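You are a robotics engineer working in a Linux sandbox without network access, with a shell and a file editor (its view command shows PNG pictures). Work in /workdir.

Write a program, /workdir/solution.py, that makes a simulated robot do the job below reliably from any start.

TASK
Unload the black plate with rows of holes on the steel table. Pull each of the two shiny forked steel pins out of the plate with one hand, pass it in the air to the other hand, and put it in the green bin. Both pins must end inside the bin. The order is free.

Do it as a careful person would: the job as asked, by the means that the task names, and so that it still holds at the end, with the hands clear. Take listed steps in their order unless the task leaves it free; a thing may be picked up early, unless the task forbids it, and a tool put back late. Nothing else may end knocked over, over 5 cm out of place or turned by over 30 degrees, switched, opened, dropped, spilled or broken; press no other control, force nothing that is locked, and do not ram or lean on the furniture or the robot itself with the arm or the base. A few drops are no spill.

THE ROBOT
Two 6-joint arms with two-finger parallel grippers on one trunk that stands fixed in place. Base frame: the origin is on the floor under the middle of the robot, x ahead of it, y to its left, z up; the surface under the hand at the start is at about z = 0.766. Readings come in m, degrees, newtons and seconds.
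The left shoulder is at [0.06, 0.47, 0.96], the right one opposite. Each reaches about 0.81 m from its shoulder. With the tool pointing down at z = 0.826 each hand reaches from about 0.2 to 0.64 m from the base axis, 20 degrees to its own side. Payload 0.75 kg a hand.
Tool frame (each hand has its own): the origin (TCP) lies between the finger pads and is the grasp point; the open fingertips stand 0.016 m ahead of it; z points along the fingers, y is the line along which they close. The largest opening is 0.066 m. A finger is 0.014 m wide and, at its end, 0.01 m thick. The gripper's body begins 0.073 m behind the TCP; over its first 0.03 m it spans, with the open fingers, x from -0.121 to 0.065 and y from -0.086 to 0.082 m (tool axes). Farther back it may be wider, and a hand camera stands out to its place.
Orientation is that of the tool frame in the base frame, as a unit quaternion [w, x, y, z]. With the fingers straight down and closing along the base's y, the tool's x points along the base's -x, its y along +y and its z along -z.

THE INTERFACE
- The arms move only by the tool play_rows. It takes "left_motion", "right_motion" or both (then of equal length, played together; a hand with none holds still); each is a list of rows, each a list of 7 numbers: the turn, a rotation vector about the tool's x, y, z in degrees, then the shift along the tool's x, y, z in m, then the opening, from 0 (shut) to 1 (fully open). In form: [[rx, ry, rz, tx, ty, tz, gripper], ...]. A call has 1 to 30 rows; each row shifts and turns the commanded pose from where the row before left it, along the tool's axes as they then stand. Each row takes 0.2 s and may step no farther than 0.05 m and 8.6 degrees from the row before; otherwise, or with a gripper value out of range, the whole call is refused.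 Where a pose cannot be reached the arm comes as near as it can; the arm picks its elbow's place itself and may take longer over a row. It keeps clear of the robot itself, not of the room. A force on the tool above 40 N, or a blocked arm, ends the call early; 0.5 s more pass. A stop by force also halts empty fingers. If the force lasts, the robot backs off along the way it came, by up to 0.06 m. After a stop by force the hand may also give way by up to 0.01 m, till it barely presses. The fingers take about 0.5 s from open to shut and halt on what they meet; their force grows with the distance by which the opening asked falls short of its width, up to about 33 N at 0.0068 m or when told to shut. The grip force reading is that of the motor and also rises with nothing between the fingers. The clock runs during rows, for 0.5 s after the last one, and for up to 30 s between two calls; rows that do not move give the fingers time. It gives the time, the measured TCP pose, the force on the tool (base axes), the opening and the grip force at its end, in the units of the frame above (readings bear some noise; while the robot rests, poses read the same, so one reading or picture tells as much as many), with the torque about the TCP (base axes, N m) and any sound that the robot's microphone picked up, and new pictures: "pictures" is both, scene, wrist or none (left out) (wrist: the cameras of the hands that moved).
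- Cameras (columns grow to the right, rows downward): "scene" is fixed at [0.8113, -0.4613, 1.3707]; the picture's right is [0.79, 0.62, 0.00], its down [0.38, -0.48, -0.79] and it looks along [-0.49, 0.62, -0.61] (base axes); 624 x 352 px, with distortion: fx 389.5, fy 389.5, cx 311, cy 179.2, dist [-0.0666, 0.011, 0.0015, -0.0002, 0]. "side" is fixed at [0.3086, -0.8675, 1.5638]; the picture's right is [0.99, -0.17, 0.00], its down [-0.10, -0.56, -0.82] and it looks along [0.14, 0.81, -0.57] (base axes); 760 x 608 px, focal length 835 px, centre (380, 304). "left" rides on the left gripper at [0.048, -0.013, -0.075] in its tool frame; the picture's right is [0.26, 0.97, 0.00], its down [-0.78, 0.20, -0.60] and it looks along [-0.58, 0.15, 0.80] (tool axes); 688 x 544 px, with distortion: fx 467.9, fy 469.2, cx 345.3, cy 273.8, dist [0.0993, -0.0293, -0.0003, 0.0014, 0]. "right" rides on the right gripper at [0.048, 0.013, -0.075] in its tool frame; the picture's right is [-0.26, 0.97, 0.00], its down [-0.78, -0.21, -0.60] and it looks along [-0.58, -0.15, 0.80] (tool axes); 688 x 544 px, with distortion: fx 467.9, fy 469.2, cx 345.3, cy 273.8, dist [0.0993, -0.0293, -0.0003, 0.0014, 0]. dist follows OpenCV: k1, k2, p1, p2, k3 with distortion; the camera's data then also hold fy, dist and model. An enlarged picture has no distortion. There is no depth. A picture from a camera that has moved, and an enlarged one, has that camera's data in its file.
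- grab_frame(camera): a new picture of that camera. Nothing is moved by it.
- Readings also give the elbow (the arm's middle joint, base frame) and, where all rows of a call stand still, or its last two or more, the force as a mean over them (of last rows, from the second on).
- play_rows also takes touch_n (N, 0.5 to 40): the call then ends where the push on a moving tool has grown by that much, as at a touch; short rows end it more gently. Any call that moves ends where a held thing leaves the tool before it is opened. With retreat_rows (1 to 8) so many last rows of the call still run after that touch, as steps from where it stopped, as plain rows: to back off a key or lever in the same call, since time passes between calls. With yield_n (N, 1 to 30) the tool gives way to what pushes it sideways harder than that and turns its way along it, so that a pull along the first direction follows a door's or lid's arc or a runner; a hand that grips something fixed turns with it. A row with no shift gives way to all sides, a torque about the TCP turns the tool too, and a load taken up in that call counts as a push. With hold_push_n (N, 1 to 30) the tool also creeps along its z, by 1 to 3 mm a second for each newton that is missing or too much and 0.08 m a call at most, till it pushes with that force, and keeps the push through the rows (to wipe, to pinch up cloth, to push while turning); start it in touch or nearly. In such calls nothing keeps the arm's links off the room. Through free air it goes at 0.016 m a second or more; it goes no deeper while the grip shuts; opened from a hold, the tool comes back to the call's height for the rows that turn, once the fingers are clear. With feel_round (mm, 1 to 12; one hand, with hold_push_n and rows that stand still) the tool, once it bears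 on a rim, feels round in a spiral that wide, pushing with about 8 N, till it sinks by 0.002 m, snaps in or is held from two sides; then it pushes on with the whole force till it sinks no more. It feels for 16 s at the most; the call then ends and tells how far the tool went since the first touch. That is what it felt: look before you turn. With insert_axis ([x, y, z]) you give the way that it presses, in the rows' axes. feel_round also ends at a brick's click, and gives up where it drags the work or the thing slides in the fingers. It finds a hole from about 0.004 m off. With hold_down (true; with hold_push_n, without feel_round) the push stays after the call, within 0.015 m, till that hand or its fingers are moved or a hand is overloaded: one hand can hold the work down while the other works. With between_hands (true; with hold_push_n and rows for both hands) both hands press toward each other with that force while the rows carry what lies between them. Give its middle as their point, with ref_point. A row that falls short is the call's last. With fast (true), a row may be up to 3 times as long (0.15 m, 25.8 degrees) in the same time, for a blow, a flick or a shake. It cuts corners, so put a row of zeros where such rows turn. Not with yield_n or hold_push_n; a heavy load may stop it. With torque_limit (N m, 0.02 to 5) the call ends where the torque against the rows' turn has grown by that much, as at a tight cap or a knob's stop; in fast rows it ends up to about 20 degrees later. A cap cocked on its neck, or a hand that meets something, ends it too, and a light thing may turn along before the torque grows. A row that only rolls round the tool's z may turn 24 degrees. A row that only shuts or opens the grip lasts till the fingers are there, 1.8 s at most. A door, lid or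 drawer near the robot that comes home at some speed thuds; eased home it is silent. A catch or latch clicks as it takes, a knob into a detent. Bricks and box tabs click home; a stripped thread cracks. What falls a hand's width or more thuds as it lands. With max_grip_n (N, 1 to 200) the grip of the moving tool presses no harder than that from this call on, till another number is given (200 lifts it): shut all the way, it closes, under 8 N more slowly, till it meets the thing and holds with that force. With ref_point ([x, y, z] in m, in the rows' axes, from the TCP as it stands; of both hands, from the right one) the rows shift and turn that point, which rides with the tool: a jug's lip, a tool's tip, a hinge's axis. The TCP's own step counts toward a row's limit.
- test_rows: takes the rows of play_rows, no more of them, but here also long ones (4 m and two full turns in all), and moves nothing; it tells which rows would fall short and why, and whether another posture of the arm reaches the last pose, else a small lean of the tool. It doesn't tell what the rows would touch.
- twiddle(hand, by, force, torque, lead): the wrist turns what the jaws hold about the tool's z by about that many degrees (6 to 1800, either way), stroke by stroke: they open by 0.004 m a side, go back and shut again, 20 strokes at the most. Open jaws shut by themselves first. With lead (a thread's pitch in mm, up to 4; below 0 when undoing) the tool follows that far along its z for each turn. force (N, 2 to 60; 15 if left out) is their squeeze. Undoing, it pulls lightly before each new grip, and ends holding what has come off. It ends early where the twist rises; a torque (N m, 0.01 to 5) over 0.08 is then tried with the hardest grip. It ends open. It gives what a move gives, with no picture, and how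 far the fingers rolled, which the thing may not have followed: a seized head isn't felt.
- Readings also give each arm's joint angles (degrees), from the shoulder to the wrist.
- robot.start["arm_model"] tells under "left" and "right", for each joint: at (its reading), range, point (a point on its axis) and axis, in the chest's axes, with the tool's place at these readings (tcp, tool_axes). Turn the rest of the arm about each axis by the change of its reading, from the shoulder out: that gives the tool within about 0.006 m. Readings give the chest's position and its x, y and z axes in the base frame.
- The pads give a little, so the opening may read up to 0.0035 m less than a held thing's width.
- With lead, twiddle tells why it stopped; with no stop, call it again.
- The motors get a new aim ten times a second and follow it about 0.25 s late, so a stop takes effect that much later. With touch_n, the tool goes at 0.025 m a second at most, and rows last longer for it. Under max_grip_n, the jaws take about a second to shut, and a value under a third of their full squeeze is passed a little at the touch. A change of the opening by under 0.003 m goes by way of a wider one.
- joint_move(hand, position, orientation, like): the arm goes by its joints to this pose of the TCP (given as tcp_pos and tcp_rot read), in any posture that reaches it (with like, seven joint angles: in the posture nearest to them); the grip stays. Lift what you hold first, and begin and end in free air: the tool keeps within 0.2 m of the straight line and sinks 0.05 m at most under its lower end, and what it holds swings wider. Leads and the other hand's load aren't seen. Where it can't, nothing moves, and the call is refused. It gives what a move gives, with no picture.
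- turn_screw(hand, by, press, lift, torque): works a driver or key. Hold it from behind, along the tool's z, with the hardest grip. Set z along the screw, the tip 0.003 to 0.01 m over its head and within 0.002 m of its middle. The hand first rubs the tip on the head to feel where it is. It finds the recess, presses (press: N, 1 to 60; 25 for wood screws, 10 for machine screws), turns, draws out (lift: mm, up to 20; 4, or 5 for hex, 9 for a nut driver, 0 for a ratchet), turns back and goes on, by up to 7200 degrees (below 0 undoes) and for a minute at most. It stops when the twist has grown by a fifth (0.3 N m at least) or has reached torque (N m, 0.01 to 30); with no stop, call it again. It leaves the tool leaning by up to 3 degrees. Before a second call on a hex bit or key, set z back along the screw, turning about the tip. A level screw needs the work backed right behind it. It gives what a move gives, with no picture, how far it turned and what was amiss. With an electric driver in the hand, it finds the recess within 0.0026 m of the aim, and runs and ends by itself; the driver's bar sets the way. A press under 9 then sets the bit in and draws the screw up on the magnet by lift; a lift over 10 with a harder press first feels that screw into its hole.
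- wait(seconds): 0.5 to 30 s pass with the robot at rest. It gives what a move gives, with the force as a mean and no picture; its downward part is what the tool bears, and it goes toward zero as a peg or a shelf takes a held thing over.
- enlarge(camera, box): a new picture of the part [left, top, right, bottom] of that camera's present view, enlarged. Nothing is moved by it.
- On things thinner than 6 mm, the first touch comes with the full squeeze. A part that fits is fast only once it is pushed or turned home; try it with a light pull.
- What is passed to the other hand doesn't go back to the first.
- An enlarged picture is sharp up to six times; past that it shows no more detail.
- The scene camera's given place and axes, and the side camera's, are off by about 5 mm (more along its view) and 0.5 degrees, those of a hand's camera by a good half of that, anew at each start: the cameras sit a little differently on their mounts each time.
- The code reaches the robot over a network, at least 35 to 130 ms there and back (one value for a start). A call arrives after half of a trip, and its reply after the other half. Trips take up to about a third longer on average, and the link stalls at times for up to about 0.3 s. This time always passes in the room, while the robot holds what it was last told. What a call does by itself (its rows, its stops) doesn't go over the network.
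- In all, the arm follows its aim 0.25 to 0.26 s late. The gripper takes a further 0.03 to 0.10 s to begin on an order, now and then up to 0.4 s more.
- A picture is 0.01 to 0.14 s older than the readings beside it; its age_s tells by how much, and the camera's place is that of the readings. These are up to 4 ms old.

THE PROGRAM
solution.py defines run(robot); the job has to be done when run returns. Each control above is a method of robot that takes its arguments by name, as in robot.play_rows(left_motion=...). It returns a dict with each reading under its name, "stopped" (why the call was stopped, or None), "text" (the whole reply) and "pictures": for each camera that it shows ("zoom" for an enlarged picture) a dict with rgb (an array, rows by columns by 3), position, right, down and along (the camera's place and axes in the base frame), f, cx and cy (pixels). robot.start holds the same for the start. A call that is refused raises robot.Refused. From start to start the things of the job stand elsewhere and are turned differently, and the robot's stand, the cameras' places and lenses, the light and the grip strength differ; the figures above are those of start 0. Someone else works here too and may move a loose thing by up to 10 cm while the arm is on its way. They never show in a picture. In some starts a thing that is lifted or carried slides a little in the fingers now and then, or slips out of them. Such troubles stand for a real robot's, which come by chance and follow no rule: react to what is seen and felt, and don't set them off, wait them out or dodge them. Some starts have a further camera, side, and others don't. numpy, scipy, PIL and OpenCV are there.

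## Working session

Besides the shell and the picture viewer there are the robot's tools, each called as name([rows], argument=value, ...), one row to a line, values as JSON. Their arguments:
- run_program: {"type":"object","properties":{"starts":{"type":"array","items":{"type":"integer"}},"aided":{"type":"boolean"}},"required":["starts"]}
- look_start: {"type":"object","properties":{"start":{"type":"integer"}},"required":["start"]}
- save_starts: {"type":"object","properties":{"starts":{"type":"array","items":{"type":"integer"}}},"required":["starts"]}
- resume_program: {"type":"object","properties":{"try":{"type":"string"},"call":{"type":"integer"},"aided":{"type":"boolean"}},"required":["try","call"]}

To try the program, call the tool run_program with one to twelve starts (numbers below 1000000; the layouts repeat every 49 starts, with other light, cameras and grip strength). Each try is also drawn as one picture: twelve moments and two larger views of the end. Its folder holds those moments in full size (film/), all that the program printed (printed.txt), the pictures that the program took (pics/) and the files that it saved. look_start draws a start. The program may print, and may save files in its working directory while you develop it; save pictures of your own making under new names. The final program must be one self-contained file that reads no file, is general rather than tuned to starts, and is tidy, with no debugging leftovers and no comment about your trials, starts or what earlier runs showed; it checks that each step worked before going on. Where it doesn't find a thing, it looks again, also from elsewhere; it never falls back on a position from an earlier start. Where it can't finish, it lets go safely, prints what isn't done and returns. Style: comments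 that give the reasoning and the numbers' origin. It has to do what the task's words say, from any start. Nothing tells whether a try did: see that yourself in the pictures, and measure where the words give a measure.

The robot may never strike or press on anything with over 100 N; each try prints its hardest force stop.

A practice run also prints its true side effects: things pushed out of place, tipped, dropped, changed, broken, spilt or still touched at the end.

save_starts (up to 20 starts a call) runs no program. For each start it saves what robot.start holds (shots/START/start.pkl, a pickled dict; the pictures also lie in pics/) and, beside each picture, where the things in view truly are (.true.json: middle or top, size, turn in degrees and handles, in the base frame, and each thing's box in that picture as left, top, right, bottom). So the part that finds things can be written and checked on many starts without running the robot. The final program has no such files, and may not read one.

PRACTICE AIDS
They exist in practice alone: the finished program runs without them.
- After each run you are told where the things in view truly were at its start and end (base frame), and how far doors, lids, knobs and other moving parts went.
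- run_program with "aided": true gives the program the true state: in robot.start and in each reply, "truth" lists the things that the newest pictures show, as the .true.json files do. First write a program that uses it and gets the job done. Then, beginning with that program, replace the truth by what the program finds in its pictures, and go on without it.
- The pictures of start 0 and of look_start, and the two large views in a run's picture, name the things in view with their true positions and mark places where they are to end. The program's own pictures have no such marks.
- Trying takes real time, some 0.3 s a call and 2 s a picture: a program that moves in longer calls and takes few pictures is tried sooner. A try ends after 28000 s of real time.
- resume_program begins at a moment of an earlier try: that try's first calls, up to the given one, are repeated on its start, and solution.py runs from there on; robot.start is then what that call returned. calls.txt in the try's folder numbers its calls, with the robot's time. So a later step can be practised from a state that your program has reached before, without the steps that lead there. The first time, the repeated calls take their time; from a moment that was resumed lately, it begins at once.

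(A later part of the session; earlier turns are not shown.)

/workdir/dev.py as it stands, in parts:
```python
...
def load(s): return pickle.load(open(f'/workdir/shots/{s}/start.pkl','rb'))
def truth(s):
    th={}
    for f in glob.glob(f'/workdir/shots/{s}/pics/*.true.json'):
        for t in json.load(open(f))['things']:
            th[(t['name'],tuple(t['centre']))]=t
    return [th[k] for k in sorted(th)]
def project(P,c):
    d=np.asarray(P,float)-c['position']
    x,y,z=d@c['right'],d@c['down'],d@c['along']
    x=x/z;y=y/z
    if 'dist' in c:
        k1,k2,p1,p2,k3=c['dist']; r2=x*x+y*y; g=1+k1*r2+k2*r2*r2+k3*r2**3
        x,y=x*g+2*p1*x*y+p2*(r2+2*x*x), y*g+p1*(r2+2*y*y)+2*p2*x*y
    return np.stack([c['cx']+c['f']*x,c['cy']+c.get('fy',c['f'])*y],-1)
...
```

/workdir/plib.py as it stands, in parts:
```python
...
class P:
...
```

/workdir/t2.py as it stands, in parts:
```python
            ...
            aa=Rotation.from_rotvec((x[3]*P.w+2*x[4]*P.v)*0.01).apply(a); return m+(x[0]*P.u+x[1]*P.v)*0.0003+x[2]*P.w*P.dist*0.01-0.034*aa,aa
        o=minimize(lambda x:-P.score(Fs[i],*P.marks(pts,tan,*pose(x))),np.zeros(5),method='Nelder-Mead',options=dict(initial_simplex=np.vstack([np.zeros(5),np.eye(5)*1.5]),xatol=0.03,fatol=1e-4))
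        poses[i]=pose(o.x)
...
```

View /workdir/tmp/m.png

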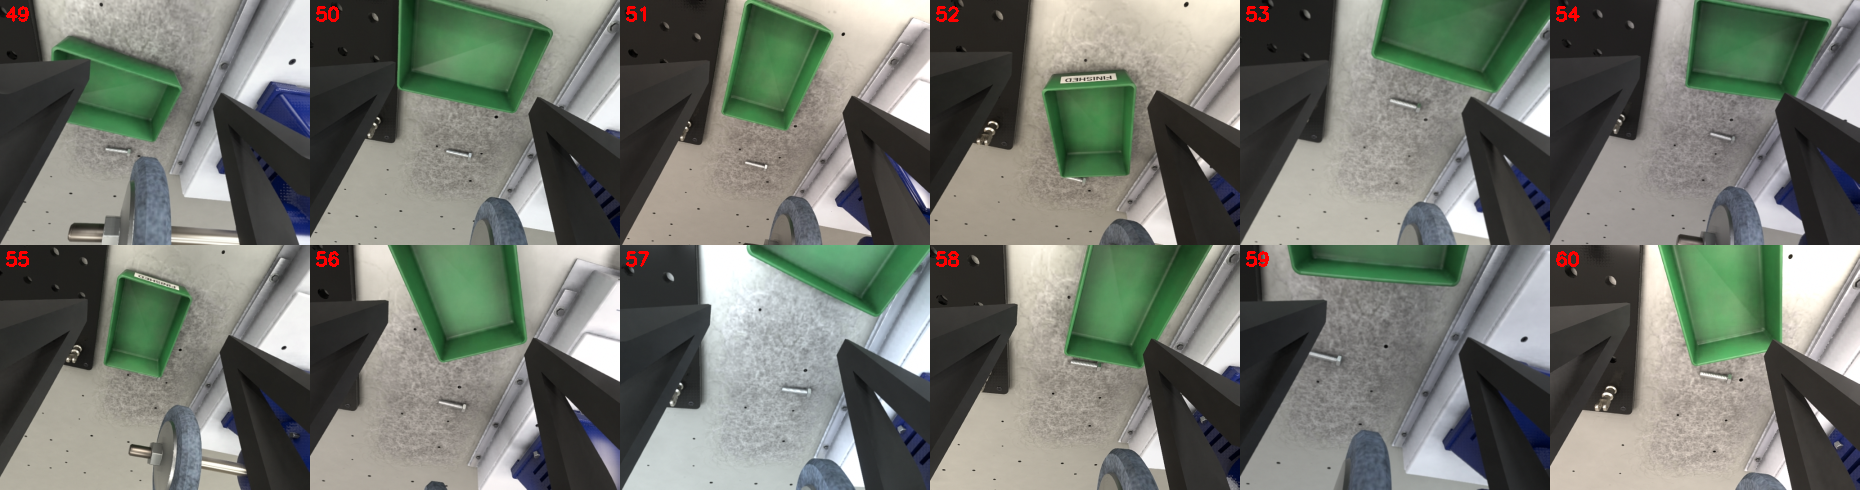

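```bash
cd /workdir; mkdir -p src; cat > src/a_head.py <<'E'
"""Unload the two forked pins from the black plate into the green bin.

The right hand pulls each pin out by its fork and holds it upright over the plate; the left
hand, which alone reaches the bin, takes it by the flange and lays it in the bin.

The arms' readings can be centimetres off the truth, but a hand's camera is fixed to its
fingers. So every grip is steered by fitting the pin's outline in that hand's own picture.
Lengths are in m and angles in degrees, in the base frame unless a comment says otherwise.
"""
from itertools import product
from typing import NamedTuple

import cv2
import numpy as np
from scipy.ndimage import grey_erosion
from scipy.optimize import minimize
from scipy.spatial.transform import Rotation

UP = np.array([0.0, 0.0, 1.0])

# Sizes of the things, measured in calibrated pictures.
TABLE_Z, PLATE_Z, RIM_Z = 0.750, 0.766, 0.810
PLATE_HALF = np.array([0.165, 0.220])
BIN_HALF = np.array([0.065, 0.095])
PIN_LENGTH, PIN_RADIUS = 0.068, 0.009
# The pin's turned outline as (height over its foot, radius): shank, flange, neck, collar,
# neck and the base of the fork. The prongs are left out, since they may face any way.
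PIN_PROFILE = np.array([
    (0, 0), (0, 6), (16.4, 6), (16.4, 9), (20.5, 9), (22.1, 6.6), (28.9, 6.6), (30.2, 8.7),
    (38, 8.7), (40.2, 5.5), (46.2, 5.5), (49.2, 8.3), (54.2, 8.3), (54.2, 0)]) / 1000
# Stretches of that outline: all of it, what stands out of the plate, and what hangs free
# below the fingers that hold the fork.
WHOLE, ABOVE_PLATE, BELOW_FORK = (0.0, 0.068), (0.017, 0.068), (0.0, 0.042)


class Failed(Exception):
    """A step did not work, and trying it again did not help."""


class Pin(NamedTuple):
    mid: np.ndarray
    axis: np.ndarray  # from the foot to the fork
    score: float = 0.0  # the share of its outline that a picture bore out

    def point(self, height):
        return self.mid + (height - PIN_LENGTH / 2) * self.axis


class Place(NamedTuple):
    """Where a thing stands on the table."""
    xy: np.ndarray
    yaw: float

    def to_base(self, xy, z):
        return turn(UP, self.yaw) @ [*xy, 0] + [*self.xy, z]

    def to_own(self, points):
        return (points - [*self.xy, 0]) @ turn(UP, self.yaw)


def unit(v):
    return v / np.linalg.norm(v, axis=-1, keepdims=True)


def turn(axis, degrees):
    return Rotation.from_rotvec(np.multiply(axis, degrees), degrees=True).as_matrix()


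def across(axis, hint):
    """Two unit vectors square to the axis and to each other, the first nearest the hint."""
    first = unit(hint - (hint @ axis) * axis)
    return first, np.cross(axis, first)


E
cat > src/b_see.py <<'E'
# ---------------------------------------------------------------- seeing

def project(picture, points):
    """The pixels of these points, and whether each is in the picture."""
    ray = points - picture["position"]
    depth = np.maximum(ray @ picture["along"], 1e-3)
    x, y = ray @ picture["right"] / depth, ray @ picture["down"] / depth
    k1, k2, p1, p2, k3 = picture.get("dist", np.zeros(5))
    r2 = np.minimum(x * x + y * y, 2.0)  # farther out the lens formula folds back
    gain = 1 + r2 * (k1 + r2 * (k2 + r2 * k3))
    u = picture["cx"] + picture["f"] * (x * gain + 2 * p1 * x * y + p2 * (r2 + 2 * x * x))
    v = picture["cy"] + picture.get("fy", picture["f"]) * (
        y * gain + 2 * p2 * x * y + p1 * (r2 + 2 * y * y))
    rows, columns = picture["rgb"].shape[:2]
    seen = (r2 < 2.0) & (u > 2) & (u < columns - 3) & (v > 2) & (v < rows - 3)
    return np.stack([u, v], -1).astype(np.float32), seen


class View:
    """A picture laid out on a square of a plane: `step` m a pixel, columns along `hint`."""

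    def __init__(self, picture, centre, normal, hint, half, step):
        self.eye, self.centre, self.normal, self.step = picture["position"], centre, normal, step
        self.u, self.v = across(normal, hint)
        self.size = round(half / step)
        ticks = np.arange(-self.size, self.size + 1)
        self.points = self.point(np.stack(np.meshgrid(ticks, ticks), -1) + self.size)
        pixels, self.seen = project(picture, self.points)
        # Blur by about one of the view's pixels, and at least enough to calm the grain.
        blur = max(0.7, 0.8 * step * picture["f"] / np.linalg.norm(centre - self.eye))
        smooth = cv2.GaussianBlur(picture["rgb"].astype(np.float32), (0, 0), blur)
        self.rgb = cv2.remap(smooth, pixels, None, cv2.INTER_CUBIC, None, cv2.BORDER_REPLICATE)

    def point(self, pixel):
        return self.centre + (pixel - self.size) * self.step @ np.array([self.u, self.v])

    def pixel(self, points):
        ray = points - self.eye
        ray = ray * ((self.centre - self.eye) @ self.normal / (ray @ self.normal))[..., None]
        return (self.eye + ray - self.centre) @ np.c_[self.u, self.v] / self.step + self.size

    def slopes(self):
        """The gradient of each colour, by ratio, so that the exposure does not matter."""
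        level = np.log(np.maximum(self.rgb, 0) + 20)
        slope = cv2.Sobel(level, -1, 1, 0) + 1j * cv2.Sobel(level, -1, 0, 1)
        return slope / 8 * self.seen[..., None]

    def edges(self, blur):
        """Thin edges as vectors of twice their direction, of length 1 on a clear edge.

        Steel mirrors its surroundings, so neither the sign nor the strength of an edge can be
        foretold. With doubled angles, a matching edge counts 1 and clutter cancels out.
        """
        doubled = (self.slopes() ** 2).mean(2)
        strength, angle = np.sqrt(np.abs(doubled)), np.angle(doubled) / 2
        here = np.indices(strength.shape)[::-1].transpose(1, 2, 0)
        ahead = np.dstack([np.cos(angle), np.sin(angle)])
        for side in (ahead, -ahead):
            beside = cv2.remap(strength, (here + side).astype(np.float32), None, cv2.INTER_LINEAR)
            doubled *= strength >= beside
        doubled /= strength ** 2 + 0.015 ** 2  # 1.5 % a pixel is about the grain
        field = np.dstack([doubled.real, doubled.imag]) * blur * np.sqrt(2 * np.pi)
        return cv2.GaussianBlur(field.astype(np.float32), (0, 0), blur)

    def marks(self, outline, pin):
        """Where the outline lies in this view, and the edge vectors that it should meet."""
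        axes = np.array([*across(pin.axis, self.eye - pin.mid), pin.axis])
        points, tangents = pin.point(0) + outline[0] @ axes, outline[1] @ axes
        pixels = self.pixel(points)
        along = self.pixel(points + 1e-4 * tangents) - pixels
        length = np.linalg.norm(along, axis=1) + 1e-9
        wanted = (along[:, 1] - 1j * along[:, 0]) ** 2 / length / length.sum()
        return pixels, np.c_[wanted.real, wanted.imag]


def best_shift(field, pixels, wanted, reach):
    """Slide marks over a field by up to `reach` pixels: the best match and its shift."""
    cells = np.round(pixels).astype(int)
    low = cells.min(0)
    size = cells.max(0) - low + 1
    stamp = np.zeros((size[1], size[0], 2), np.float32)
    np.add.at(stamp, tuple((cells - low).T[::-1]), wanted)
    crop = np.c_[np.eye(2), reach - low]
    window = cv2.warpAffine(field, crop, tuple(size + 2 * reach), flags=cv2.INTER_NEAREST)
    _, score, _, where = cv2.minMaxLoc(cv2.matchTemplate(window, stamp, cv2.TM_CCORR))
    return score, np.array(where) - reach


def pin_outline(pin, eye, stretch):
    """Points 1 mm apart on the pin's rims and contours that the eye sees, with tangents.

    They are in the pin's axes: x toward the eye, z along the pin from its foot.
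    """
    gap = 0.001
    eye_z = (eye - pin.point(0)) @ pin.axis
    eye_x = np.linalg.norm(eye - pin.point(eye_z))
    points, tangents = [], []
    for (z0, r0), (z1, r1) in zip(PIN_PROFILE[1:-1], PIN_PROFILE[2:]):
        a = np.linspace(0, 2 * np.pi, int(2 * np.pi * r0 / gap), endpoint=False)
        points.append(np.c_[r0 * np.cos(a), r0 * np.sin(a), z0 + 0 * a])
        tangents.append(np.c_[-np.sin(a), np.cos(a), 0 * a])
        # The line of sight grazes a cone where the cone's normal is square to it.
        cosine = (r0 + (r1 - r0) / (z1 - z0) * (eye_z - z0)) / eye_x if z1 > z0 else 1
        for side in (1, -1) if abs(cosine) < 1 else ():
            out = np.array([cosine, side * np.sqrt(1 - cosine ** 2), 0])
            line = (r1 - r0) * out + (z1 - z0) * UP
            count = int(np.linalg.norm(line) / gap)
            points.append(r0 * out + z0 * UP + np.outer((np.arange(count) + 0.5) / count, line))
            tangents.append(np.tile(unit(line), (count, 1)))
    points, tangents = np.vstack(points), np.vstack(tangents)
    sight = unit([eye_x, 0, eye_z] - points)[:, None] * (gap * np.r_[0.5, 1:30])[:, None]
    x, y, z = (points[:, None] + sight).T
    hidden = (np.hypot(x, y) < np.interp(z, *PIN_PROFILE.T, 0, 0) - gap / 10).any(0)
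    keep = ~hidden & (points[:, 2] >= stretch[0]) & (points[:, 2] <= stretch[1])
    return points[keep], tangents[keep]


def fit_pin(picture, guess, stretch, reach, swing=10):
    """The pin that best fits the picture within `reach` m and `swing` degrees of the guess.

    The picture's edges fix it sideways, and its known size gives the distance.
    """
    eye = picture["position"]
    distance, sight = np.linalg.norm(guess.mid - eye), unit(guess.mid - eye)
    pixel = distance / picture["f"]

    # Coarse: distances 6 % apart and turns 5 degrees apart keep the ends within the blur.
    view = View(picture, guess.mid, sight, guess.axis, PIN_LENGTH + reach, max(0.0006, pixel))
    field, found = view.edges(1.4), []
    depths = np.linspace(-reach, reach, 2 * int(np.ceil(reach / distance / 0.06)) + 1) + distance
    for tip in np.linspace(-0.7, 0.7, 2 * round(swing / 12) + 1) * swing:
        tipped = turn(view.v, tip) @ guess.axis
        outline = pin_outline(Pin(guess.mid, tipped), eye, stretch)
        for spin, depth in product(np.arange(-swing, swing + 1, 5), depths):
            pin = Pin(eye + depth * sight, turn(sight, spin) @ tipped)
            score, shift = best_shift(field, *view.marks(outline, pin), round(reach / view.step))
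            mid = eye + depth * unit(view.point(view.size + shift) - eye)
            found.append(Pin(mid, pin.axis, score))
    found.sort(key=lambda pin: -pin.score)
    return max((polish(picture, pin, stretch) for pin in found[:3]), key=lambda pin: pin.score)


def polish(picture, pin, stretch):
    """Climb from a coarse fit to the nearest best one."""
    eye = picture["position"]
    distance, sight = np.linalg.norm(pin.mid - eye), unit(pin.mid - eye)
    step = max(0.0004, 0.8 * distance / picture["f"])
    view = View(picture, pin.mid, sight, pin.axis, 0.8 * PIN_LENGTH, step)
    # One unit of each of the five freedoms moves the outline's ends by about a pixel.
    angle = step / 0.025
    shifts = np.array([step * view.u, step * view.v, angle * distance * sight])
    turns = np.array([angle * sight, 2 * angle * view.v])

    def moved(x):
        return Pin(pin.mid + x[:3] @ shifts, Rotation.from_rotvec(x[3:] @ turns).apply(pin.axis))

    def misfit(x, field, outline):
        pixels, wanted = view.marks(outline, moved(x))
        met = cv2.remap(field, pixels[None].astype(np.float32), None, cv2.INTER_LINEAR)
        return -(met[0] * wanted).sum()

    x = np.zeros(5)
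    for blur in (2.0, 1.2):
        simplex = x + 1.5 * np.vstack([np.zeros(5), np.eye(5)])
        result = minimize(misfit, x, (view.edges(blur), pin_outline(moved(x), eye, stretch)),
                          "Nelder-Mead",
                          options={"initial_simplex": simplex, "xatol": 0.1, "fatol": 1e-3})
        x = result.x
    return moved(x)._replace(score=-result.fun)


def scan_for_pins(picture, centre, half, axes, stretch):
    """The likeliest pins, best first, in a level square, each along one of the given axes."""
    tile = 0.08  # over this much, the outline that the camera sees hardly changes
    view = View(picture, centre, UP, np.array([1.0, 0, 0]), half + PIN_LENGTH, 0.001)
    field, found = view.edges(1.4), []
    ticks = np.arange(-half + tile / 2, half, tile)
    for x, y in product(ticks, ticks):
        spot = centre + [x, y, 0]
        # Pins far off the camera's upright are too small in its picture to tell from clutter.
        if not project(picture, spot)[1] or unit(view.eye - spot)[2] < 0.4:
            continue
        for axis in axes:
            pin = Pin(spot, axis)
            marks = view.marks(pin_outline(pin, view.eye, stretch), pin)
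            score, shift = best_shift(field, *marks, round(0.6 * tile / view.step))
            found.append(Pin(spot + [*shift * view.step, 0], axis, score))
    likely = distinct(found)[:4]
    return distinct([fit_pin(picture, pin, stretch, 0.012) for pin in likely])


def distinct(pins, apart=0.03):
    """The pins, best first, without those that repeat a better one."""
    kept = []
    for pin in sorted(pins, key=lambda pin: -pin.score):
        if all(np.linalg.norm((pin.mid - other.mid)[:2]) > apart for other in kept):
            kept.append(pin)
    return kept


def table_view(picture, z, step):
    """The picture laid out level over all that the arms reach; columns along x, rows along y."""
    return View(picture, np.array([0.5, 0.0, z]), UP, np.array([1.0, 0, 0]), 0.6, step)


def find_plate(pictures):
    """The place of the dark rectangle of the plate's size, or None.

    Only its border is matched, since lamps are mirrored in its face.
    """
    field = 0
    for picture in pictures:
        view = table_view(picture, (TABLE_Z + PLATE_Z) / 2, 0.003)
        slope = view.slopes().mean(2)
        slope /= np.abs(slope) + 0.1  # 10 % a pixel counts half: shading counts for little
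        field = field + np.dstack([slope.real, slope.imag]).astype(np.float32)
    field = cv2.GaussianBlur(field / len(pictures), (0, 0), 2.0)
    t = np.linspace(-1, 1, 120)
    border = np.vstack([np.c_[t * 0 + s, t][:, ::k] for s in (1, -1) for k in (1, -1)])
    outward = np.trunc(border) / len(border)
    found = []
    for yaw in np.arange(-90, 90, 1.5):
        spin = turn(UP, yaw)[:2, :2].T
        pixels = border * PLATE_HALF @ spin / view.step + view.size
        score, shift = best_shift(field, pixels, outward @ spin, round(0.4 / view.step))
        found.append((score, Place(view.point(view.size + shift)[:2], yaw)))
    return max(found, key=lambda item: item[0])


def bin_evidence(view):
    """Each pixel's vote: 1 if green, -0.5 if it shows the bare table, else 0 (it may hide it).

    The table's vote is the weaker one, since bright things in front look much like it.
    """
    red, green, blue = view.rgb.transpose(2, 0, 1)
    is_green = (green > 1.25 * red + 4) & (green > 1.15 * blue + 4)
    brightness = view.rgb.min(2)
    is_table = ~is_green & (brightness > 90) & (blue < 1.2 * red)
    return ((is_green - 0.5 * is_table) * view.seen).astype(np.float32)


def find_bin(sightings, known=None):
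    """The bin's place from (picture, how far off it may be in m) pairs, or None.

    Each picture rates every place by the votes inside the bin's silhouette, and may be shifted
    at a price that goes by its own error. A known place only settles what they leave open.
    """
    step, yaws = 0.004, np.arange(-90, 90, 4)
    cell = (100 * step) ** 2  # ratings are in cm2 of the picture explained
    views = [table_view(picture, RIM_Z, step) for picture, _ in sightings]
    votes = [bin_evidence(view) for view in views]
    grid = views[0].points
    green = cv2.blur(sum(np.maximum(vote, 0) for vote in votes), (30, 30))
    if green.max() * 30 ** 2 * cell < 25:  # a tenth of the bin
        return None
    near = grid[np.unravel_index(green.argmax(), green.shape)][:2]
    corners = np.array(list(product((1, -1), (1, -1)))) * BIN_HALF
    shifts = np.arange(-15, 16) * step
    for _ in range(2):  # the silhouette depends a little on the place
        rating = np.zeros((len(yaws), *green.shape))
        for view, vote, (_, error) in zip(views, votes, sightings):
            inside = []
            for yaw in yaws:
                box = [Place(near, yaw).to_base(c, z) for c in corners for z in (TABLE_Z, RIM_Z)]
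                hull = view.pixel(np.array(box)) - view.pixel(np.array([*near, RIM_Z])) + 50
                stamp = np.zeros((101, 101), np.float32)
                cv2.fillConvexPoly(stamp, cv2.convexHull(np.round(hull).astype(np.int32)), cell)
                inside.append(cv2.filter2D(vote, -1, stamp, borderType=cv2.BORDER_CONSTANT))
            price = -3 * (shifts / error) ** 2
            loss = grey_erosion(-np.array(inside), structure=price[None, :, None])
            rating -= grey_erosion(loss, structure=price[None, None, :])
        if known is not None:
            moved = ((grid[..., :2] - known.xy) ** 2).sum(2) / 0.015 ** 2
            turned = (((yaws - known.yaw + 90) % 180 - 90) / 5) ** 2
            rating -= np.minimum(3 * (moved + turned[:, None, None]), 15)
        best, row, column = np.unravel_index(rating.argmax(), rating.shape)
        near = grid[row, column, :2]
    return Place(near, float(yaws[best]))


E
cat src/a_head.py src/b_see.py > see.py; cat > t4.py <<'E'
from dev import load,truth; from see import *; import sys,time
S=range(int(sys.argv[1]),int(sys.argv[2]))
for s in S:
    d=load(s); T=truth(s); P=d['pictures']
    pins=[np.array(t['centre']) for t in T if 'pin' in t['name']]; b=[t for t in T if 'bin' in t['name']][0]
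    off=pins[0][:2]-[0.555,-0.18]
    t=time.time(); out=f'{s:2d}'
    for cams in (['scene'],['scene','side']):
        sc,pl=find_plate([P[c] for c in cams]); out+=f' plate {sc:.3f} {np.round((pl.xy-off)*1000).astype(int)} {pl.yaw:4.1f}'
    hand=lambda h:(P[h],0.003+0.07*np.linalg.norm(np.array(d[h+'_tcp_pos'])-b['centre']))
    for sg in ([(P['scene'],0.012)],[(P['scene'],0.012),hand('left')],[(P['scene'],0.012),(P['side'],0.012),hand('left')]):
        B=find_bin(sg); out+=' | none' if B is None else f" | {np.round((B.xy-b['centre'][:2])*1000).astype(int)} {(B.yaw-b['yaw']+90)%180-90:.0f}"
    print(out,round(time.time()-t,1),flush=True)
E
(python3 t4.py 0 35 > tmp/a.txt & python3 t4.py 35 69 > tmp/b.txt; wait); cat tmp/a.txt tmp/b.txt
```

```text
Still running in the background as job /tmp/bash_jobs.1000/b4b2a9e55884 (pid 1965).
```

```bash
cd /workdir; cat tmp/a.txt tmp/b.txt
```

```text
 0 plate 0.247 [ 460 -937]  0.0 plate 0.214 [ 463 -934] -1.5 | [ 3 -2] -1 | [-5  2] 7 | [-1 -2] -1 17.7
 1 plate 0.343 [ 443 -183]  0.0 plate 0.280 [ 443 -183]  0.0 | [ 8 -1] -2 | [0 3] -2 | [4 3] 2 18.7
 2 plate 0.271 [ 452 -175]  0.0 plate 0.263 [ 452 -175]  0.0 | [ 7 -4] 0 | [ 3 -4] -8 | [-1 -4] -4 20.2
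 3 plate 0.263 [ 449 -180] -1.5 plate 0.354 [ 446 -177] -1.5 | [ 2 -3] -1 | [2 1] -1 | [-2  5] -1 19.2
 4 plate 0.332 [ 446 -177]  0.0 plate 0.327 [ 452 -180]  0.0 | [2 1] 3 | [2 5] -1 | [-2  1] -1 21.4
 5 plate 0.287 [ 446 -173]  1.5 plate 0.283 [ 449 -173]  1.5 | [4 2] 6 | [4 2] 2 | [4 2] 2 21.0
 6 plate 0.255 [ 454 -939]  0.0 plate 0.290 [ 454 -936]  0.0 | [-3 -8] 0 | [-7 -4] 0 | [-3  0] 0 21.2
 7 plate 0.365 [ 444 -181]  0.0 plate 0.342 [ 444 -181]  0.0 | [-7 -5] -3 | [-7 -1] 1 | [-7  3] 1 17.4
 8 plate 0.371 [ 449 -192]  1.5 plate 0.336 [ 449 -186] -1.5 | [-20 -10] -11 | [ -4 -14] 5 | [  0 -10] 1 14.5
 9 plate 0.402 [ 455 -171] -1.5 plate 0.284 [ 452 -177] -1.5 | [11 10] 3 | [3 6] 3 | [-1  2] 3 14.5
10 plate 0.299 [ 472 -953]  0.0 plate 0.282 [ 472 -950] -1.5 | [  7 -16] 5 | [  3 -16] -3 | [  7 -12] -3 13.2
11 plate 0.359 [ 434 -192] -1.5 plate 0.257 [ 434 -177]  1.5 | [-41  -2] 4 | [-13   2] 4 | [-5  2] 4 14.0
12 plate 0.365 [ 458 -180] -1.5 plate 0.331 [ 455 -180] -1.5 | [5 8] 1 | [-3  4] 1 | [-3  4] 1 13.7
13 plate 0.302 [ 469 -934] -1.5 plate 0.322 [ 469 -937] -1.5 | [8 5] 0 | [4 1] 0 | [4 1] 0 18.2
14 plate 0.363 [ 462 -182] -1.5 plate 0.310 [ 456 -179]  1.5 | [14  0] 3 | [14 -4] 3 | [ 6 -4] 3 19.9
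15 plate 0.342 [ 449 -213]  0.0 plate 0.264 [ 455 -213]  0.0 | [-29 -31] -48 | [-5 -3] -4 | [-1  1] 0 18.2
16 plate 0.289 [ 428 -183] -1.5 plate 0.221 [ 458 -174]  3.0 | [-5  4] 2 | [-1  4] -2 | [3 4] -2 18.1
17 plate 0.263 [ 438 -188]  0.0 plate 0.283 [ 447 -185] -1.5 | [ 0 -9] -5 | [ 0 -9] -5 | [ 4 -9] -5 18.1
18 plate 0.397 [ 449 -174] -1.5 plate 0.372 [ 452 -174] -1.5 | [4 6] 4 | [-4  2] 0 | [4 6] 0 14.0
19 plate 0.292 [ 452 -180]  0.0 plate 0.281 [ 452 -183]  0.0 | [ 2 -4] -2 | [-2 -4] -2 | [-2 -4] -2 17.8
20 plate 0.292 [ 437 -179]  0.0 plate 0.349 [ 440 -185] -1.5 | [-3 -2] 4 | [1 2] 0 | [1 2] 0 17.5
21 plate 0.289 [ 443 -178]  0.0 plate 0.276 [ 443 -178]  0.0 | [11 -8] -1 | [ 3 -8] -1 | [ 3 -4] -1 16.2
22 plate 0.423 [ 428 -177]  0.0 plate 0.352 [ 440 -180]  0.0 | [-17   2] -4 | [-9  2] -4 | [-5  2] -4 19.8
23 plate 0.288 [ 440 -186]  1.5 plate 0.298 [ 443 -183] -1.5 | [ 2 -7] 2 | [ -6 -11] 2 | [ 2 -7] 2 18.5
24 plate 0.266 [ 460 -929]  0.0 plate 0.294 [ 466 -938]  1.5 | [-8  8] -3 | [4 8] 5 | [4 4] 1 16.4
25 plate 0.447 [ 443 -176]  0.0 plate 0.310 [ 443 -173] -1.5 | [-1 -1] 5 | [-1 -1] 5 | [-5  3] 5 16.5
26 plate 0.267 [ 455 -181] -3.0 plate 0.301 [ 446 -178]  0.0 | [17  4] 0 | [17  4] 0 | [9 4] 0 17.3
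27 plate 0.473 [ 455 -196] -1.5 plate 0.350 [ 455 -184] -1.5 | [-48 -28] -3 | [-40 -28] -3 | [ 0 -8] 5 15.8
28 plate 0.338 [ 447 -197] -3.0 plate 0.262 [ 447 -176]  0.0 | [ -5 -12] -3 | [ 3 -8] -3 | [-1 -4] 1 18.3
29 plate 0.424 [ 449 -183] -1.5 plate 0.339 [ 449 -177] -1.5 | [ 7 -1] 2 | [3 7] -2 | [3 7] -2 21.2
30 plate 0.446 [ 455 -185]  0.0 plate 0.341 [ 452 -185]  0.0 | [-24  -5] 1 | [8 3] 1 | [-8  3] 1 18.3
31 plate 0.315 [ 446 -171] -1.5 plate 0.241 [ 446 -171] -1.5 | [-1  8] 1 | [-9  4] 1 | [-1  4] 1 15.9
32 plate 0.321 [ 437 -185]  0.0 plate 0.369 [ 446 -182] -1.5 | [-4 -7] 7 | [-8 -7] 7 | [-8  1] 7 15.3
35 plate 0.390 [ 453 -179]  0.0 plate 0.329 [ 441 -179]  1.5 | [6 6] -1 | [10 10] -1 | [6 6] -1 19.1
36 plate 0.321 [ 440 -188]  1.5 plate 0.289 [ 440 -173]  1.5 | [-1  3] -3 | [-1  3] -3 | [3 3] -3 18.8
37 plate 0.288 [ 455 -176] -1.5 plate 0.320 [ 446 -182]  0.0 | [11 -1] -1 | [7 3] -1 | [ 3 -1] -1 19.7
38 plate 0.468 [ 440 -186] -1.5 plate 0.349 [ 440 -180] -1.5 | [-16  -2] 1 | [-8  2] 1 | [-4  6] 1 20.8
39 plate 0.294 [ 443 -174]  0.0 plate 0.287 [ 440 -177]  0.0 | [-2 -2] -5 | [-10   2] -1 | [-6 -2] -1 20.4
40 plate 0.333 [ 455 -174]  0.0 plate 0.305 [ 455 -174]  0.0 | [13 11] 1 | [ 9 11] 1 | [5 3] 1 22.0
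41 plate 0.394 [ 437 -177]  0.0 plate 0.330 [ 437 -177]  0.0 | [-14   2] 1 | [-2  6] 1 | [-2  6] 1 20.1
42 plate 0.371 [ 443 -208]  0.0 plate 0.225 [ 449 -181] -3.0 | [-91   8] 41 | [-11 -12] 5 | [-3 -8] 1 16.6
43 plate 0.295 [ 452 -173]  0.0 plate 0.261 [ 455 -182]  1.5 | [12  5] -2 | [8 5] -2 | [ 8 -3] -2 14.7
44 plate 0.191 [458  -4] -1.5 plate 0.246 [ 449 -193]  0.0 | [ 11 -11] 1 | [ 3 -7] -3 | [-1 -7] -3 15.3
45 plate 0.440 [ 466 -942]  1.5 plate 0.372 [ 472 -942]  1.5 | [-4  8] 2 | [-4  8] 2 | [4 4] 2 13.4
46 plate 0.292 [ 455 -176] -1.5 plate 0.303 [ 455 -179] -1.5 | [13 -1] -2 | [ 9 -1] -2 | [ 9 -5] -2 15.0
47 plate 0.405 [ 449 -178] -1.5 plate 0.317 [ 446 -175]  1.5 | [7 4] 3 | [3 4] 3 | [3 0] 3 14.1
48 plate 0.334 [ 454 -928]  0.0 plate 0.278 [ 460 -955]  0.0 | [-12  13] 3 | [-8 13] 3 | [-4  9] 3 17.5
49 plate 0.516 [ 460 -932]  0.0 plate 0.379 [ 460 -935]  0.0 | [-1 10] -1 | [-5  6] -1 | [-1  2] 3 18.3
50 plate 0.284 [ 443 -180] -1.5 plate 0.324 [ 443 -177]  0.0 | [-4 -1] 2 | [-4  3] 2 | [0 3] 2 18.8
51 plate 0.414 [ 449 -178]  1.5 plate 0.327 [ 446 -184]  0.0 | [-5  0] 0 | [-5  0] 0 | [ 3 -8] 0 17.9
52 plate 0.186 [ 437 -171] -1.5 plate 0.253 [ 437 -174]  0.0 | [-6  9] -1 | [-6  9] -1 | [-2  9] -1 18.5
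53 plate 0.371 [ 443 -180]  0.0 plate 0.344 [ 443 -177]  0.0 | [-6  1] 3 | [-2  5] -1 | [-2  1] -1 14.4
54 plate 0.327 [ 446 -173] -1.5 plate 0.406 [ 449 -173] -1.5 | [4 6] 2 | [4 6] 2 | [4 6] 2 15.4
55 plate 0.365 [ 449 -173] -1.5 plate 0.261 [ 449 -179]  0.0 | [-11   8] 0 | [-11   8] 0 | [-7  0] 0 16.3
56 plate 0.374 [ 450 -169]  0.0 plate 0.308 [ 444 -172]  0.0 | [1 7] 5 | [1 3] 1 | [-7 -1] 1 16.0
57 plate 0.371 [ 443 -198] -3.0 plate 0.302 [ 443 -183] -1.5 | [-16 -10] 1 | [ -8 -14] 5 | [ -8 -10] 1 20.7
58 plate 0.311 [ 446 -177] -1.5 plate 0.325 [ 446 -180] -1.5 | [-1  2] -1 | [-9 -2] 3 | [-5  2] 3 21.1
59 plate 0.405 [ 460 -938] -1.5 plate 0.327 [ 463 -938]  0.0 | [-17   0] 1 | [-13   0] -3 | [-5 -4] 1 19.5
60 plate 0.337 [ 449 -168] -1.5 plate 0.345 [ 458 -171]  0.0 | [-5 10] 4 | [-1  2] 4 | [3 6] 4 15.3
61 plate 0.302 [ 454 -937] -1.5 plate 0.281 [ 454 -931]  0.0 | [ 1 -4] 1 | [-3 -8] 1 | [-3  0] 1 16.8
62 plate 0.242 [ 454 -942]  3.0 plate 0.260 [ 463 -945]  1.5 | [-4 -3] 0 | [ 0 -3] 0 | [-4 -7] 0 15.2
63 plate 0.400 [ 429 -176] -1.5 plate 0.326 [ 444 -173]  1.5 | [-18   8] 3 | [-14   4] 3 | [-10  12] 3 20.5
64 plate 0.252 [ 431 -171]  1.5 plate 0.235 [ 434 -192]  1.5 | [-21  17] 0 | [-17  13] -4 | [-9  5] 0 20.8
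65 plate 0.339 [ 440 -180] -1.5 plate 0.301 [ 443 -180] -1.5 | [-1 -4] -2 | [3 0] -2 | [7 0] -2 16.5
66 plate 0.423 [ 456 -182]  0.0 plate 0.307 [ 447 -179]  0.0 | [ 8 -1] -5 | [ 8 -5] -1 | [ 4 -1] 3 14.7
67 plate 0.260 [ 449 -186]  0.0 plate 0.285 [ 449 -186]  0.0 | [  8 -10] -4 | [ -4 -10] 0 | [ -4 -10] 0 16.5
```

```bash
cd /workdir; ls -la; ls src runs; cat src/a_head.py
```

```text
total 104
drwxr-xr-x  8 agent agent  4096 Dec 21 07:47 .
drwxr-xr-x 22 root  root   4096 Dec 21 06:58 ..
-rw-r--r--  1 agent agent  1721 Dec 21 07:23 body.py
-rw-r--r--  1 agent agent  2710 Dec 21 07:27 dev.py
-rw-r--r--  1 agent agent   736 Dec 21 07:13 mont.py
drwxr-xr-x  2 agent agent  4096 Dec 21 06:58 pics
-rw-r--r--  1 agent agent  2900 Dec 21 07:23 plib.py
drwxr-xr-x  5 agent agent  4096 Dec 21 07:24 runs
-rw-r--r--  1 agent agent 17029 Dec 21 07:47 see.py
drwxr-xr-x 71 agent agent  4096 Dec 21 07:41 shots
-rw-r--r--  1 agent agent  4621 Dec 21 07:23 solution.py
drwxr-xr-x  2 agent agent  4096 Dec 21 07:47 src
drwxr-xr-x  3 agent agent  4096 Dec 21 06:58 start0
-rw-r--r--  1 agent agent   662 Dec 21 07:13 summ.py
-rw-r--r--  1 agent agent  1023 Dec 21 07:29 t1.py
-rw-r--r--  1 agent agent  1875 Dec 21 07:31 t2.py
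-rw-r--r--  1 agent agent   948 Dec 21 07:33 t3.py
-rw-r--r--  1 agent agent   921 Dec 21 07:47 t4.py
drwxr-xr-x  2 agent agent  4096 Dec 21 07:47 tmp
-rw-r--r--  1 agent agent  6615 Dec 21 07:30 vis.py
runs:
004_start0
005_start0
006_start0

src:
a_head.py
b_see.py
"""Unload the two forked pins from the black plate into the green bin.

The right hand pulls each pin out by its fork and holds it upright over the plate; the left
hand, which alone reaches the bin, takes it by the flange and lays it in the bin.

The arms' readings can be centimetres off the truth, but a hand's camera is fixed to its
fingers. So every grip is steered by fitting the pin's outline in that hand's own picture.
Lengths are in m and angles in degrees, in the base frame unless a comment says otherwise.
"""
from itertools import product
from typing import NamedTuple

import cv2
import numpy as np
from scipy.ndimage import grey_erosion
from scipy.optimize import minimize
from scipy.spatial.transform import Rotation

UP = np.array([0.0, 0.0, 1.0])

# Sizes of the things, measured in calibrated pictures.
TABLE_Z, PLATE_Z, RIM_Z = 0.750, 0.766, 0.810
PLATE_HALF = np.array([0.165, 0.220])
BIN_HALF = np.array([0.065, 0.095])
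PIN_LENGTH, PIN_RADIUS = 0.068, 0.009
# The pin's turned outline as (height over its foot, radius): shank, flange, neck, collar,
# neck and the base of the fork. The prongs are left out, since they may face any way.
PIN_PROFILE = np.array([
    (0, 0), (0, 6), (16.4, 6), (16.4, 9), (20.5, 9), (22.1, 6.6), (28.9, 6.6), (30.2, 8.7),
    (38, 8.7), (40.2, 5.5), (46.2, 5.5), (49.2, 8.3), (54.2, 8.3), (54.2, 0)]) / 1000
# Stretches of that outline: all of it, what stands out of the plate, and what hangs free
# below the fingers that hold the fork.
WHOLE, ABOVE_PLATE, BELOW_FORK = (0.0, 0.068), (0.017, 0.068), (0.0, 0.042)


class Failed(Exception):
    """A step did not work, and trying it again did not help."""


class Pin(NamedTuple):
    mid: np.ndarray
    axis: np.ndarray  # from the foot to the fork
    score: float = 0.0  # the share of its outline that a picture bore out

    def point(self, height):
        return self.mid + (height - PIN_LENGTH / 2) * self.axis


class Place(NamedTuple):
    """Where a thing stands on the table."""
    xy: np.ndarray
    yaw: float

    def to_base(self, xy, z):
        return turn(UP, self.yaw) @ [*xy, 0] + [*self.xy, z]

    def to_own(self, points):
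        return (points - [*self.xy, 0]) @ turn(UP, self.yaw)


def unit(v):
    return v / np.linalg.norm(v, axis=-1, keepdims=True)


def turn(axis, degrees):
    return Rotation.from_rotvec(np.multiply(axis, degrees), degrees=True).as_matrix()


def across(axis, hint):
    """Two unit vectors square to the axis and to each other, the first nearest the hint."""
    first = unit(hint - (hint @ axis) * axis)
    return first, np.cross(axis, first)
```

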